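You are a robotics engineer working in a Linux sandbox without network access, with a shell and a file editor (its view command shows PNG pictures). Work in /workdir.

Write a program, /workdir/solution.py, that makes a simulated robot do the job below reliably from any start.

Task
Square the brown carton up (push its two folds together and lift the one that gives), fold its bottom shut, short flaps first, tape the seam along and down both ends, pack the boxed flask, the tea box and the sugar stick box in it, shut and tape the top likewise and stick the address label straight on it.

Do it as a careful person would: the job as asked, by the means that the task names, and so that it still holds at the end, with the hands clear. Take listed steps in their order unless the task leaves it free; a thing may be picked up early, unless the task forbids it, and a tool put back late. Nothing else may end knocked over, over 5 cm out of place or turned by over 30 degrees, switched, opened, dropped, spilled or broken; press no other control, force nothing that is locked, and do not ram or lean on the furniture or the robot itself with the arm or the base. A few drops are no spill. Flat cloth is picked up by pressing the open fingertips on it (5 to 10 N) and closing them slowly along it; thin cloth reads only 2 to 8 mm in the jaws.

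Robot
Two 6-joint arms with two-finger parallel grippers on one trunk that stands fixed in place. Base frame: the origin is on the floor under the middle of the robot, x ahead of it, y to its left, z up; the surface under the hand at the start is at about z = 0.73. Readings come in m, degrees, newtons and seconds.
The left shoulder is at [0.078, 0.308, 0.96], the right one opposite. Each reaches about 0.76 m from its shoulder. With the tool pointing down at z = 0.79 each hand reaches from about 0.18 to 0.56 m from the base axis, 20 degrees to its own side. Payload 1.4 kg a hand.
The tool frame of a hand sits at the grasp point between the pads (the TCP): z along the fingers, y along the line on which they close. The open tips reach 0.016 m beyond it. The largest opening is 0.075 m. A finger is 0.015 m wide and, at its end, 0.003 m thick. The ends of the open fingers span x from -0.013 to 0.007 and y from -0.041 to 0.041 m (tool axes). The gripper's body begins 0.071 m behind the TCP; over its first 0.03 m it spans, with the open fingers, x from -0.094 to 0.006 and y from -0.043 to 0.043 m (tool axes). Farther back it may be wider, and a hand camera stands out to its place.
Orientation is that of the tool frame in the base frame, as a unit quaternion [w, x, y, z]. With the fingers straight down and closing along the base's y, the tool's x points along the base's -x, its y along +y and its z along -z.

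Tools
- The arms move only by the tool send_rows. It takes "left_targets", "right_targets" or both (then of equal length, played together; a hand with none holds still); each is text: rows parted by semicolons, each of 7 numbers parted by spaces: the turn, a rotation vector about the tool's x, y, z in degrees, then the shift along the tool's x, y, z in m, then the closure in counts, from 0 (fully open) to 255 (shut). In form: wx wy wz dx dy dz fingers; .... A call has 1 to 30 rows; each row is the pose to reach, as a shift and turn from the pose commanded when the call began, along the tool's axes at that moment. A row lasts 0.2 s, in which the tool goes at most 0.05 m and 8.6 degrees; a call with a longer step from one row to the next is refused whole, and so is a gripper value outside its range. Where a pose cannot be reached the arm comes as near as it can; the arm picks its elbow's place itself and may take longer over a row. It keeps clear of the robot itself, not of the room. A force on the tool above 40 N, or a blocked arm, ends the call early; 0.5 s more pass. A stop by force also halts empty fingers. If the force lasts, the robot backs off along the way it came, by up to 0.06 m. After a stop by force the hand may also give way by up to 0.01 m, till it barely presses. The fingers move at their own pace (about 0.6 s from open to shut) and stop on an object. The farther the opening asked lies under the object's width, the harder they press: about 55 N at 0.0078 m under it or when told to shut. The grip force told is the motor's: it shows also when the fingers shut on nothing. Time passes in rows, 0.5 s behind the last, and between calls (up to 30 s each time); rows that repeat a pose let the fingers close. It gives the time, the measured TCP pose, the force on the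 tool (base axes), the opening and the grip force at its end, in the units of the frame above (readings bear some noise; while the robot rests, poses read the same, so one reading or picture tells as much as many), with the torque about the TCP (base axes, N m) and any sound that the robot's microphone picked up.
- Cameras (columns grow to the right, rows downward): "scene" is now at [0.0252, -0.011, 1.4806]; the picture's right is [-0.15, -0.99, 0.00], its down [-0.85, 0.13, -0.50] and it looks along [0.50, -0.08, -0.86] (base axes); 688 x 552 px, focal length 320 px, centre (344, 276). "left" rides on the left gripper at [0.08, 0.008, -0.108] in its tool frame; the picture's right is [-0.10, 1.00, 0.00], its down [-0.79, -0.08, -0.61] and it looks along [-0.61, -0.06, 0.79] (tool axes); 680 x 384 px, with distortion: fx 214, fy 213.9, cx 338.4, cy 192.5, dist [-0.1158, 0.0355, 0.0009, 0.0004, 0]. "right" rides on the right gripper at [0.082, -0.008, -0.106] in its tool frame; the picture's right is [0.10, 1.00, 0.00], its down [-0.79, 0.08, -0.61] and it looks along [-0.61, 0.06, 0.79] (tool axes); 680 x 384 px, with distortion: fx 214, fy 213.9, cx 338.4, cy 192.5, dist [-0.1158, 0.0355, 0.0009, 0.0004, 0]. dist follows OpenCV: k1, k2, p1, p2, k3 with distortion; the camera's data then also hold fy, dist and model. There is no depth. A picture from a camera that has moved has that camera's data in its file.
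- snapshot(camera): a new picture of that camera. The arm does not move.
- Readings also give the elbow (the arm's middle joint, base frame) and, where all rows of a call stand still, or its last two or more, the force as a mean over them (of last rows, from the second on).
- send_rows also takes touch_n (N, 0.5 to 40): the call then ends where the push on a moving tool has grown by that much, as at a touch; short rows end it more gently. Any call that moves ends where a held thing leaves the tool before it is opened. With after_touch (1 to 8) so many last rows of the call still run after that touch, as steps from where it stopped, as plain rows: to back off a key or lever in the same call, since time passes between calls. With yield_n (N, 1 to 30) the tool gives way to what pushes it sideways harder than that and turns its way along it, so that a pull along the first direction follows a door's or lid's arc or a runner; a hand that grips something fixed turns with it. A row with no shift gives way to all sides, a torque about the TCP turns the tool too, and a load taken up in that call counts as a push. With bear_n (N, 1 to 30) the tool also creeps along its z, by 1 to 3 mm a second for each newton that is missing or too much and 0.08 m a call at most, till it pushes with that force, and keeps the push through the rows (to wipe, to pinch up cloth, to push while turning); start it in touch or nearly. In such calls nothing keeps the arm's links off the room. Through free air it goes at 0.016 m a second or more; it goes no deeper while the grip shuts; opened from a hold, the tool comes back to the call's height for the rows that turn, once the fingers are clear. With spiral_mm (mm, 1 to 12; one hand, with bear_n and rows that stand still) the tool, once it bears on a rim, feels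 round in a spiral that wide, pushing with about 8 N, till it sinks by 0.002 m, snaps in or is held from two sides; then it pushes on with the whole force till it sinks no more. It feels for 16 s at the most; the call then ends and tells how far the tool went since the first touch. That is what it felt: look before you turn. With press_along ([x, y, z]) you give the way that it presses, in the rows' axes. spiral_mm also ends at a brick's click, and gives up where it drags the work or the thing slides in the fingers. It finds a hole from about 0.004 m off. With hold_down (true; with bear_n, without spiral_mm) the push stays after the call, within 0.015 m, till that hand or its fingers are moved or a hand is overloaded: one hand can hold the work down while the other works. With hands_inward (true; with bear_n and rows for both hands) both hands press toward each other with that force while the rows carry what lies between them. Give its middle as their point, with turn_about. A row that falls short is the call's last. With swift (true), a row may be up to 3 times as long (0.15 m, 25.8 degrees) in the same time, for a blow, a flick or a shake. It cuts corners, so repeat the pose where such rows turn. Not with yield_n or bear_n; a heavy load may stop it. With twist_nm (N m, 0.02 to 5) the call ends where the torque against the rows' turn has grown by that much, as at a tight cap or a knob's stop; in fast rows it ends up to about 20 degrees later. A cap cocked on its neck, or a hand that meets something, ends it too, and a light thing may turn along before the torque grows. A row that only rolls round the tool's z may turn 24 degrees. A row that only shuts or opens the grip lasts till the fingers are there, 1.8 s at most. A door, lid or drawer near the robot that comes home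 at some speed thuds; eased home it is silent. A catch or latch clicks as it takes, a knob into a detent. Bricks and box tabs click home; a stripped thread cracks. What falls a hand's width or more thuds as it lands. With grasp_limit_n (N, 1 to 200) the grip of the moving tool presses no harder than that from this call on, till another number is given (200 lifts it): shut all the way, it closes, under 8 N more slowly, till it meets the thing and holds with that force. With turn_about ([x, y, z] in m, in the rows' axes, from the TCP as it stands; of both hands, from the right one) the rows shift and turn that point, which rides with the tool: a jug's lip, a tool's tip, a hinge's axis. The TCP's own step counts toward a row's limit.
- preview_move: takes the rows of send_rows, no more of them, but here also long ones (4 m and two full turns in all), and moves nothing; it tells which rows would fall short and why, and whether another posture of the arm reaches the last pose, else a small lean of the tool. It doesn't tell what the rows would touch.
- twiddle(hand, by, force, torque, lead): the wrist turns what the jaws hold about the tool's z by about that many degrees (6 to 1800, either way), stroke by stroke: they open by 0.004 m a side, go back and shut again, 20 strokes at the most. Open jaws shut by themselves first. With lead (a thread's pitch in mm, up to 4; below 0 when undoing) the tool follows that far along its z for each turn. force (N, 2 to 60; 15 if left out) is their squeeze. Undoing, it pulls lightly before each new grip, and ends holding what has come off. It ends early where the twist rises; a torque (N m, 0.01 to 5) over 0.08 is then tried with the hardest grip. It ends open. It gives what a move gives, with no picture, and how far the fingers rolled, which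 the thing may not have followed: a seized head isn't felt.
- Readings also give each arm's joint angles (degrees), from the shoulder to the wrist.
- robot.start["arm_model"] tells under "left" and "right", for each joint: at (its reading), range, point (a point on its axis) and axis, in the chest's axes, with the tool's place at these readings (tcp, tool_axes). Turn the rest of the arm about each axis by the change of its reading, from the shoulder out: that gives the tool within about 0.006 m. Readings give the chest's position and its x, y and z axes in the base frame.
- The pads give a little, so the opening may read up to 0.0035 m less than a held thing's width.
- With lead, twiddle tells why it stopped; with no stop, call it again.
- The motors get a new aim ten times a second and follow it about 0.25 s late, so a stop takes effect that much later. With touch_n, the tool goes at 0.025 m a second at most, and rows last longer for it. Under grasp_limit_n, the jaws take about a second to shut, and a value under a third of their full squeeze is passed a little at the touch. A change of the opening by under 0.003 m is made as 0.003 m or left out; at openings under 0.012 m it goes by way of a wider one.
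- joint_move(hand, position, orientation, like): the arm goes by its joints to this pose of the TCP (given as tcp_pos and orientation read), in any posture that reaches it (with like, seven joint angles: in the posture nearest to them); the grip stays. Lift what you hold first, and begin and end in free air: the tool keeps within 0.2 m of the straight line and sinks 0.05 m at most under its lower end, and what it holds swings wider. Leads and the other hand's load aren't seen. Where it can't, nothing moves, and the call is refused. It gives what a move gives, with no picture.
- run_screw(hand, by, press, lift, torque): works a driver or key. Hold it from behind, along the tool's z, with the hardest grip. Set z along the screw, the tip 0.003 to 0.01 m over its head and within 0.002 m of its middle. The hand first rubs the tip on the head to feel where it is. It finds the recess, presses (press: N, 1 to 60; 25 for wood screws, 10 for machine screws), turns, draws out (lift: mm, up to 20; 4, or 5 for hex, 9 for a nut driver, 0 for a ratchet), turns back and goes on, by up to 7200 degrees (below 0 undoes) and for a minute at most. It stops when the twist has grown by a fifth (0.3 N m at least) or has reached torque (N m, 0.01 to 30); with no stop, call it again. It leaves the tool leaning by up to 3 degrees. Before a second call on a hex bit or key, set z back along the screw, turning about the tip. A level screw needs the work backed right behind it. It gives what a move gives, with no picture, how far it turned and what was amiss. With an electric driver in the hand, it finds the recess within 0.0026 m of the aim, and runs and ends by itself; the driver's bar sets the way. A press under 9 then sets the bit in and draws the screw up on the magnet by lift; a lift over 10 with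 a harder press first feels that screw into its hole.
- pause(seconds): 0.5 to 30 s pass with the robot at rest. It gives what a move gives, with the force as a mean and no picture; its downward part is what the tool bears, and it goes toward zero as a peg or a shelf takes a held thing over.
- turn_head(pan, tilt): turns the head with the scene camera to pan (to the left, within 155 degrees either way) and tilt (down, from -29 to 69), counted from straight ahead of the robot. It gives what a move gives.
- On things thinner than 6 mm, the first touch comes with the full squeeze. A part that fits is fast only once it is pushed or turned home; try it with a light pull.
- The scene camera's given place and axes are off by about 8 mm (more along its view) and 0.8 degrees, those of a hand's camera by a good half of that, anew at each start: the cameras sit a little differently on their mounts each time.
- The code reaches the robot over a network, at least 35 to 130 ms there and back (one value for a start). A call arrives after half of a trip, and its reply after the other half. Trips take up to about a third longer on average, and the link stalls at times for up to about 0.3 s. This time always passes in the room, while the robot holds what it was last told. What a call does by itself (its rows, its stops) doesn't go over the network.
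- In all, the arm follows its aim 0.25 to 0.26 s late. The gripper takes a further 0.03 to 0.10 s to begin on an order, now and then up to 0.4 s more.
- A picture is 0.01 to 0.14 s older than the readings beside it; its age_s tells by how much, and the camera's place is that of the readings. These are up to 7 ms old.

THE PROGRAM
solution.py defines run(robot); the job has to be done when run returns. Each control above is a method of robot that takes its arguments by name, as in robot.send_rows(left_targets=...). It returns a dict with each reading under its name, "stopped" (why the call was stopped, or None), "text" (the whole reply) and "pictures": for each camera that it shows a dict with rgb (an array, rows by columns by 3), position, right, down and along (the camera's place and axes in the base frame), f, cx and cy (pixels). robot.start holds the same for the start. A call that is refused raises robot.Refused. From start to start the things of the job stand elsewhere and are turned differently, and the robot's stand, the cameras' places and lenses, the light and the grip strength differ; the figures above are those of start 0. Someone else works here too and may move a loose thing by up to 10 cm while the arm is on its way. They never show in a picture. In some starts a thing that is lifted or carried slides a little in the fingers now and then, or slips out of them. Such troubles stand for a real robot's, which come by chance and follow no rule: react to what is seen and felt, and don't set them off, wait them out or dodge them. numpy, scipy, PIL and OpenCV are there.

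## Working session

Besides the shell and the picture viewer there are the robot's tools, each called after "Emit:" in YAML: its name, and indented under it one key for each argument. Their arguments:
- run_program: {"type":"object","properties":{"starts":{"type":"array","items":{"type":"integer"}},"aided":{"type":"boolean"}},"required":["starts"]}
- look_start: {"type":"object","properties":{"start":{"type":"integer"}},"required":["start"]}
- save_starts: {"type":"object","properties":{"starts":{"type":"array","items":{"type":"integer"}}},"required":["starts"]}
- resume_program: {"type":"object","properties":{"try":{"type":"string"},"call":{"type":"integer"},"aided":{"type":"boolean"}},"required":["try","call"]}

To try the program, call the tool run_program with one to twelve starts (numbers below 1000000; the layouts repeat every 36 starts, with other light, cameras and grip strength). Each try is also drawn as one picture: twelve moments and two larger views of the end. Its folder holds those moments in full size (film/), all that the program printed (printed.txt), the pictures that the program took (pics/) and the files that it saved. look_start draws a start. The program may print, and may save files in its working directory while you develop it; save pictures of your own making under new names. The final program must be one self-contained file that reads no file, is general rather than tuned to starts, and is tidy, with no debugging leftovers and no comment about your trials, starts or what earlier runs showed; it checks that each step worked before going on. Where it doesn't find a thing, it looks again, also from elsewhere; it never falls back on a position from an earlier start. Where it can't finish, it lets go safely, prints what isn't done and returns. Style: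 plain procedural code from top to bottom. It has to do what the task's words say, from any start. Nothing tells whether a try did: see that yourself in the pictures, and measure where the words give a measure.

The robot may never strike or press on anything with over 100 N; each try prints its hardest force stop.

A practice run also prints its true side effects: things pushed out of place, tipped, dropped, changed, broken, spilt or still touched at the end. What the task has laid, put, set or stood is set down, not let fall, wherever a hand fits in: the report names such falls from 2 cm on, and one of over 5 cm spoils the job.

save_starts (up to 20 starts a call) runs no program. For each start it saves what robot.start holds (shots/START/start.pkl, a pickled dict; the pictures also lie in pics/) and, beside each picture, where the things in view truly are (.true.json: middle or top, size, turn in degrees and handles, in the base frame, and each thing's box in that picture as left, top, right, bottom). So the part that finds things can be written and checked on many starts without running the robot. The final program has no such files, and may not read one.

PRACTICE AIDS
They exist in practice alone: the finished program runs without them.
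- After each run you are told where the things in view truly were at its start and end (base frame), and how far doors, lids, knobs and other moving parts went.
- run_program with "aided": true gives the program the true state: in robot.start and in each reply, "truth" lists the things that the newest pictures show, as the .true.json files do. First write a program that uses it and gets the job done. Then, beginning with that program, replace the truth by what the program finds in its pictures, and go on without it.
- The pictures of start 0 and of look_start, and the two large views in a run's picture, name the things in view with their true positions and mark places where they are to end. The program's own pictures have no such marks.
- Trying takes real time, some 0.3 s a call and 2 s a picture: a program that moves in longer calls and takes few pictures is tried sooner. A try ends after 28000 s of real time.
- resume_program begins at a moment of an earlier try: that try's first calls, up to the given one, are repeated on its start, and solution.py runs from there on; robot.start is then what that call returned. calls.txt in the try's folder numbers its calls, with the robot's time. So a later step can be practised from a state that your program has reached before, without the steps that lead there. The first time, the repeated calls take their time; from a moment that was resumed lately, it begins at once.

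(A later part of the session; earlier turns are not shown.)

View /workdir/v/ends.png

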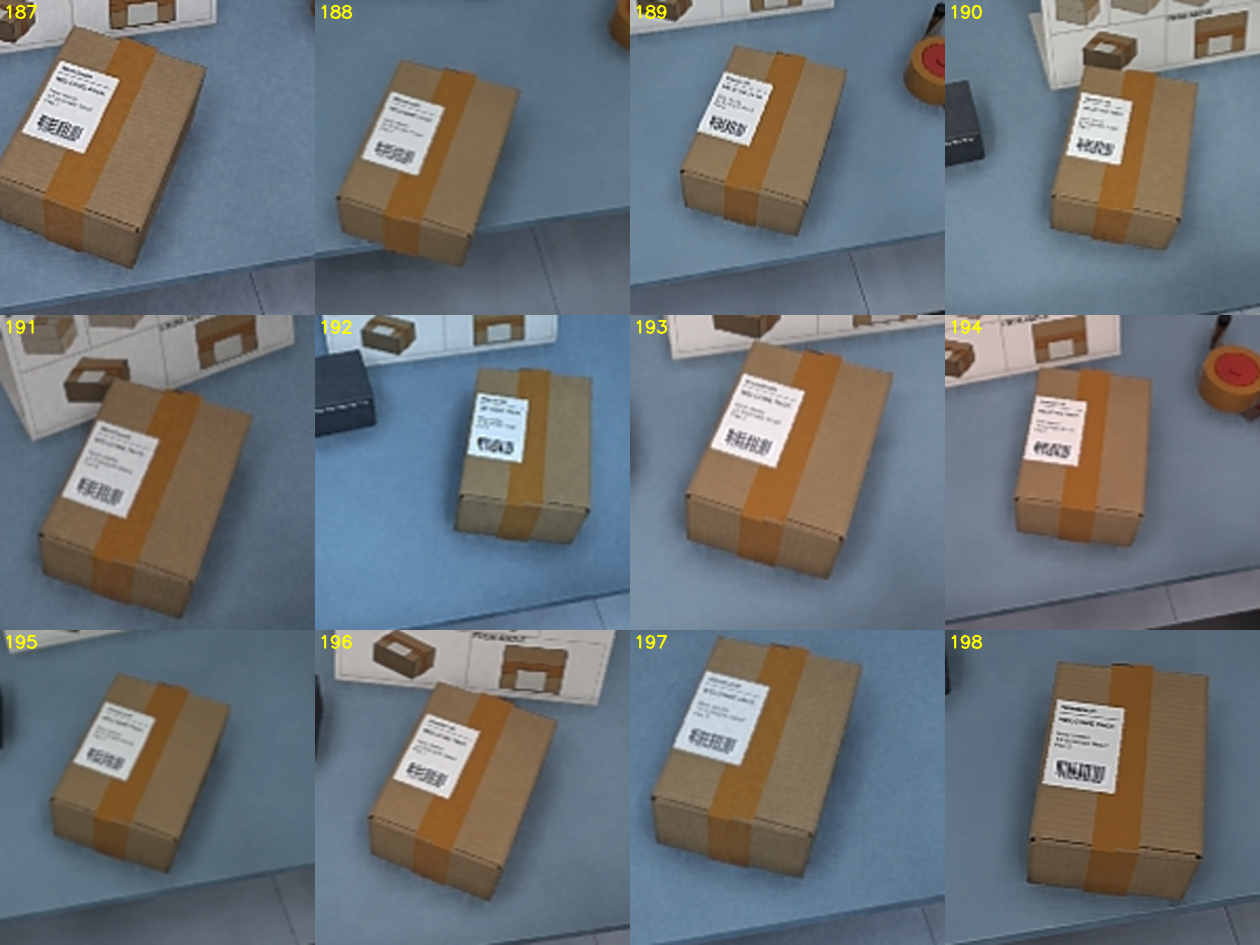

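View /workdir/v/tapes.png

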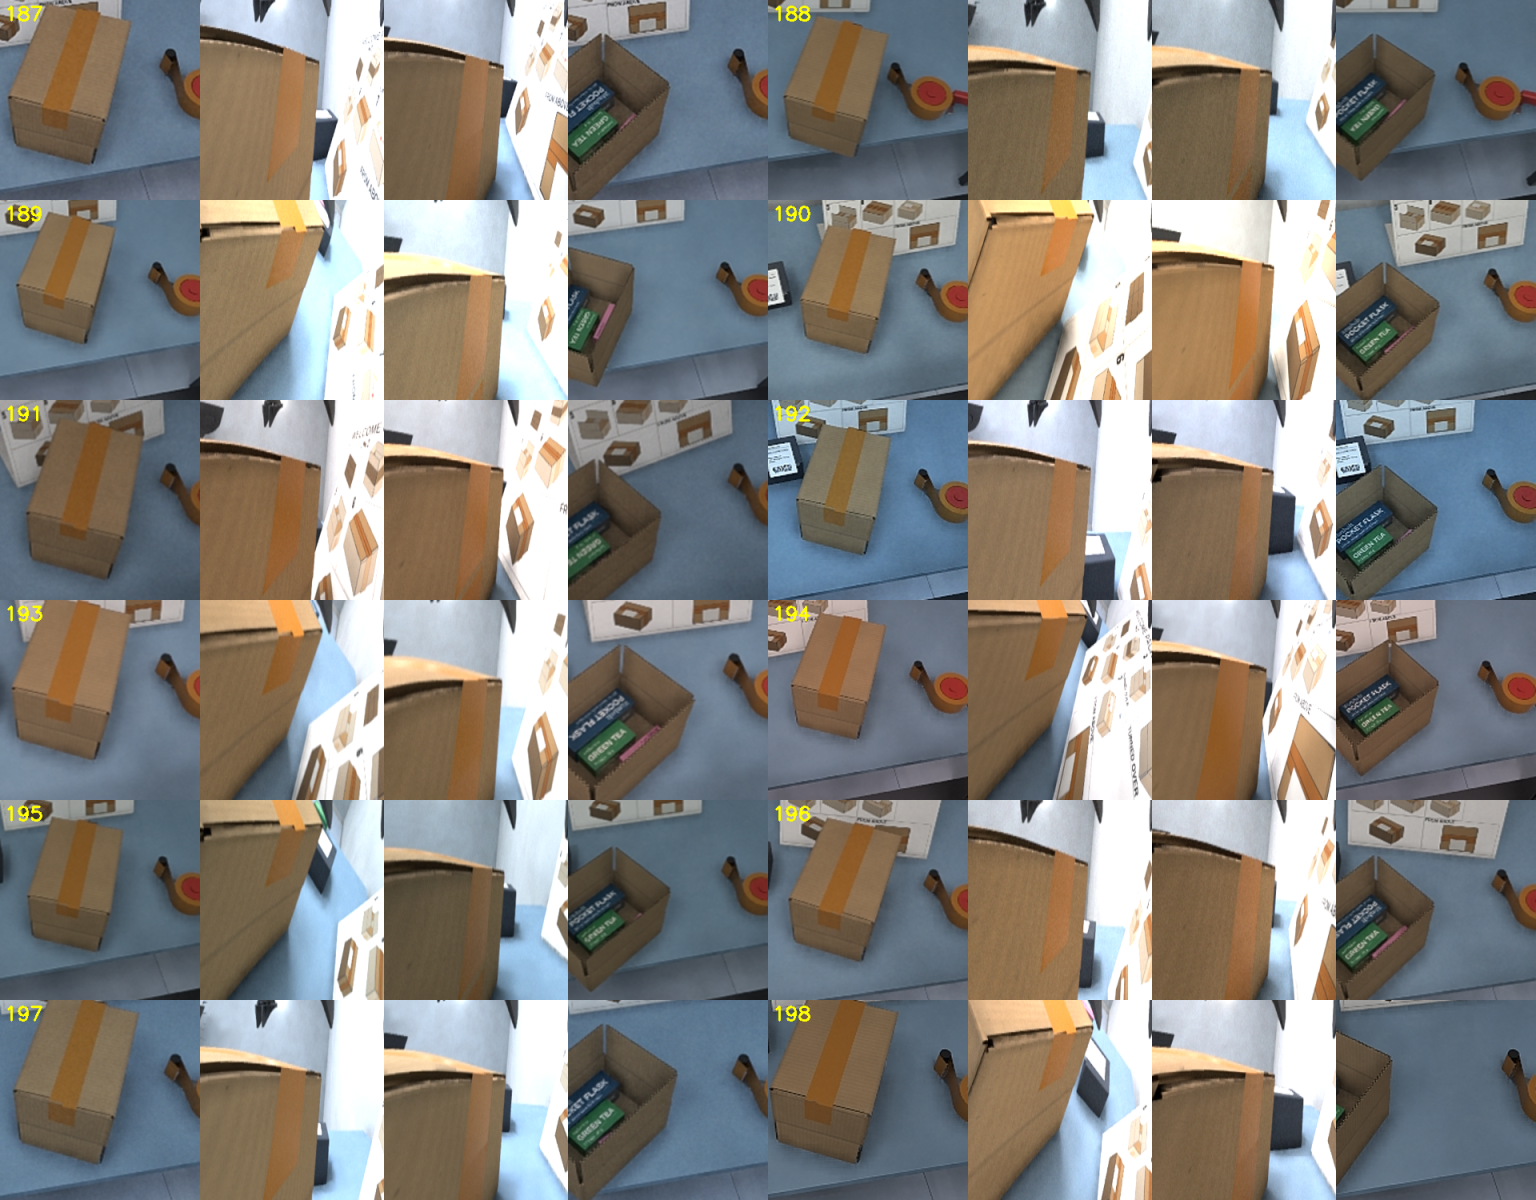

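```bash
cd /workdir && ls && cmp solution.py solution_run136.py.bak && echo same && wc -l solution.py src/*.py
```

```text
__pycache__
dev
pics
runs
shots
solution.py
solution_run124.py.bak
solution_run128.py.bak
solution_run133.py.bak
solution_run136.py.bak
src
src_ctx12
src_ctx15
src_ctx16
src_ctx18
src_ctx19
src_ctx20
src_ctx21
src_ctx22
src_ctx23
start0
v
same
  2519 solution.py
   456 src/1_arm.py
   602 src/2_vision.py
   293 src/3_things.py
   301 src/4_erect.py
   452 src/5_close.py
    75 src/6_pack.py
    91 src/7_label.py
   184 src/8_plan.py
    65 src/9_run.py
  5038 total
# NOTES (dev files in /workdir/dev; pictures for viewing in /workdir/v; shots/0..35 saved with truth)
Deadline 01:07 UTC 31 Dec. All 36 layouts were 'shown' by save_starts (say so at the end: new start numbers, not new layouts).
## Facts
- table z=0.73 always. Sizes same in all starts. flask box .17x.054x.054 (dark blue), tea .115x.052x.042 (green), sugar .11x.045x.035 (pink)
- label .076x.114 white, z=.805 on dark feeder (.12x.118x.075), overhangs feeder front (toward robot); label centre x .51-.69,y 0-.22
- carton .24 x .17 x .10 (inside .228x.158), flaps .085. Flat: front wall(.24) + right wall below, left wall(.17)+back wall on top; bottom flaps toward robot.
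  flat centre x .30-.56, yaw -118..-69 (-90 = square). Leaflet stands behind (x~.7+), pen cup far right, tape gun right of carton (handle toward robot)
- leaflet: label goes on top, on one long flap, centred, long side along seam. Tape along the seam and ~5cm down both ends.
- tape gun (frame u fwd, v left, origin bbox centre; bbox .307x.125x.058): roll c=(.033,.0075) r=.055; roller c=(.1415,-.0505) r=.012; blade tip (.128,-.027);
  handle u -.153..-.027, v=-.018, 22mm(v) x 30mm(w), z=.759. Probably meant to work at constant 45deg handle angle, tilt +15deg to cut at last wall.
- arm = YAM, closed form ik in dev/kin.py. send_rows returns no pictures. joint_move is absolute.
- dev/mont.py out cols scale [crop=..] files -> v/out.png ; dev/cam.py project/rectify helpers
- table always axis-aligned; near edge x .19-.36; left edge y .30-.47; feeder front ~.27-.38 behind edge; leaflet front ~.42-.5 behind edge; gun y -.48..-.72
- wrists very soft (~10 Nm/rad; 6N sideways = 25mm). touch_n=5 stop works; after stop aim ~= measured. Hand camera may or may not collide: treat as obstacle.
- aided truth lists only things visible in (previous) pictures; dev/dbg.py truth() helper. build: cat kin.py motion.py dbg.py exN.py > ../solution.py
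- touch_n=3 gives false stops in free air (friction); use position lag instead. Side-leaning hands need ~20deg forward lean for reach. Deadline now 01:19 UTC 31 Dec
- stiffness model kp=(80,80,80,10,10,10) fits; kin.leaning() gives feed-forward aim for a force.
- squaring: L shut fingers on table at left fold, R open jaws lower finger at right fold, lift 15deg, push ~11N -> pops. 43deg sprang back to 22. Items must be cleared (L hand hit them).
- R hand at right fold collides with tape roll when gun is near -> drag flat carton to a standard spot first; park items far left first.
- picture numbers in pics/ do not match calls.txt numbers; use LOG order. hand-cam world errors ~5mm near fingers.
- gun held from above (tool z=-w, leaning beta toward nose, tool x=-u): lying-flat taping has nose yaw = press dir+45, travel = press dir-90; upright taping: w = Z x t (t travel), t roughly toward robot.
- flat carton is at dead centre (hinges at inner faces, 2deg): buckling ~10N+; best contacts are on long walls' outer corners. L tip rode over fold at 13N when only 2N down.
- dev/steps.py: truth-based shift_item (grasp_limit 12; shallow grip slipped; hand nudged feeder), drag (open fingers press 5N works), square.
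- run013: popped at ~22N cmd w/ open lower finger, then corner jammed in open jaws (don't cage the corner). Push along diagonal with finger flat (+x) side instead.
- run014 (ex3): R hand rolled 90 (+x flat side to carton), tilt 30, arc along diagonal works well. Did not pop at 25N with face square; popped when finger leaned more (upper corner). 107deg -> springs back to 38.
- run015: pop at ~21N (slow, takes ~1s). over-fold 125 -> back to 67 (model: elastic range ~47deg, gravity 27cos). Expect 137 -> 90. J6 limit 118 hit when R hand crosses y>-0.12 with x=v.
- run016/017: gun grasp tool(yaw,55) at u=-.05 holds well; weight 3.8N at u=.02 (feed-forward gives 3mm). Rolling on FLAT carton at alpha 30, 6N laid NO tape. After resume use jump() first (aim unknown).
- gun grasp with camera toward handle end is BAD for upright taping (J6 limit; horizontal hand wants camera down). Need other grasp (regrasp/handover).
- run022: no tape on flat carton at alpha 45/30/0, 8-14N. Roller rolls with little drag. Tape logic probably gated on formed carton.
pitch range by z (rows) and radial distance of TCP from J1 (cols)
           0.20      0.25      0.30      0.35      0.40      0.45      0.50      0.55      0.60      0.65      0.70
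0.75    60..150   46..140   34..130   30..120   24..110   18.. 98   12.. 86    6.. 74    0.. 62  -10.. 50  -22.. 36
0.80    54..146   44..136   30..126   22..116   18..108   14.. 98   10.. 86    4.. 74   -2.. 62  -12.. 50  -30.. 36
0.85    44..138   38..128   28..120   16..112   12..102    8.. 94    4.. 82    0.. 70   -6.. 60  -14.. 48  -36.. 34
0.90    30..128   28..120   20..112    8..104    6.. 98    2.. 88    0.. 78   -6.. 68  -10.. 56  -18.. 44  -30.. 32
0.95    22..112   16..108   12..102    0.. 96   -2.. 90   -4.. 84   -6.. 74  -10.. 62  -14.. 52  -22.. 40  -32.. 28
1.00    14.. 96    4.. 96    2.. 92  -10.. 88  -10.. 82  -10.. 76  -12.. 68  -16.. 56  -20.. 46  -26.. 36  -38.. 24
1.05     8.. 82   -8.. 82  -10.. 82  -18.. 78  -16.. 74  -18.. 68  -18.. 60  -22.. 50  -26.. 40  -32.. 30  -44.. 18
1.10    -2.. 68  -20.. 70  -22.. 70  -26.. 68  -24.. 66  -24.. 60  -26.. 52  -28.. 42  -32.. 34  -38.. 24  -56.. 12
1.15   -14.. 56  -32.. 60  -36.. 60  -34.. 58  -32.. 56  -30.. 50  -32.. 42  -34.. 34  -38.. 26  -44.. 16  -56..  4
```

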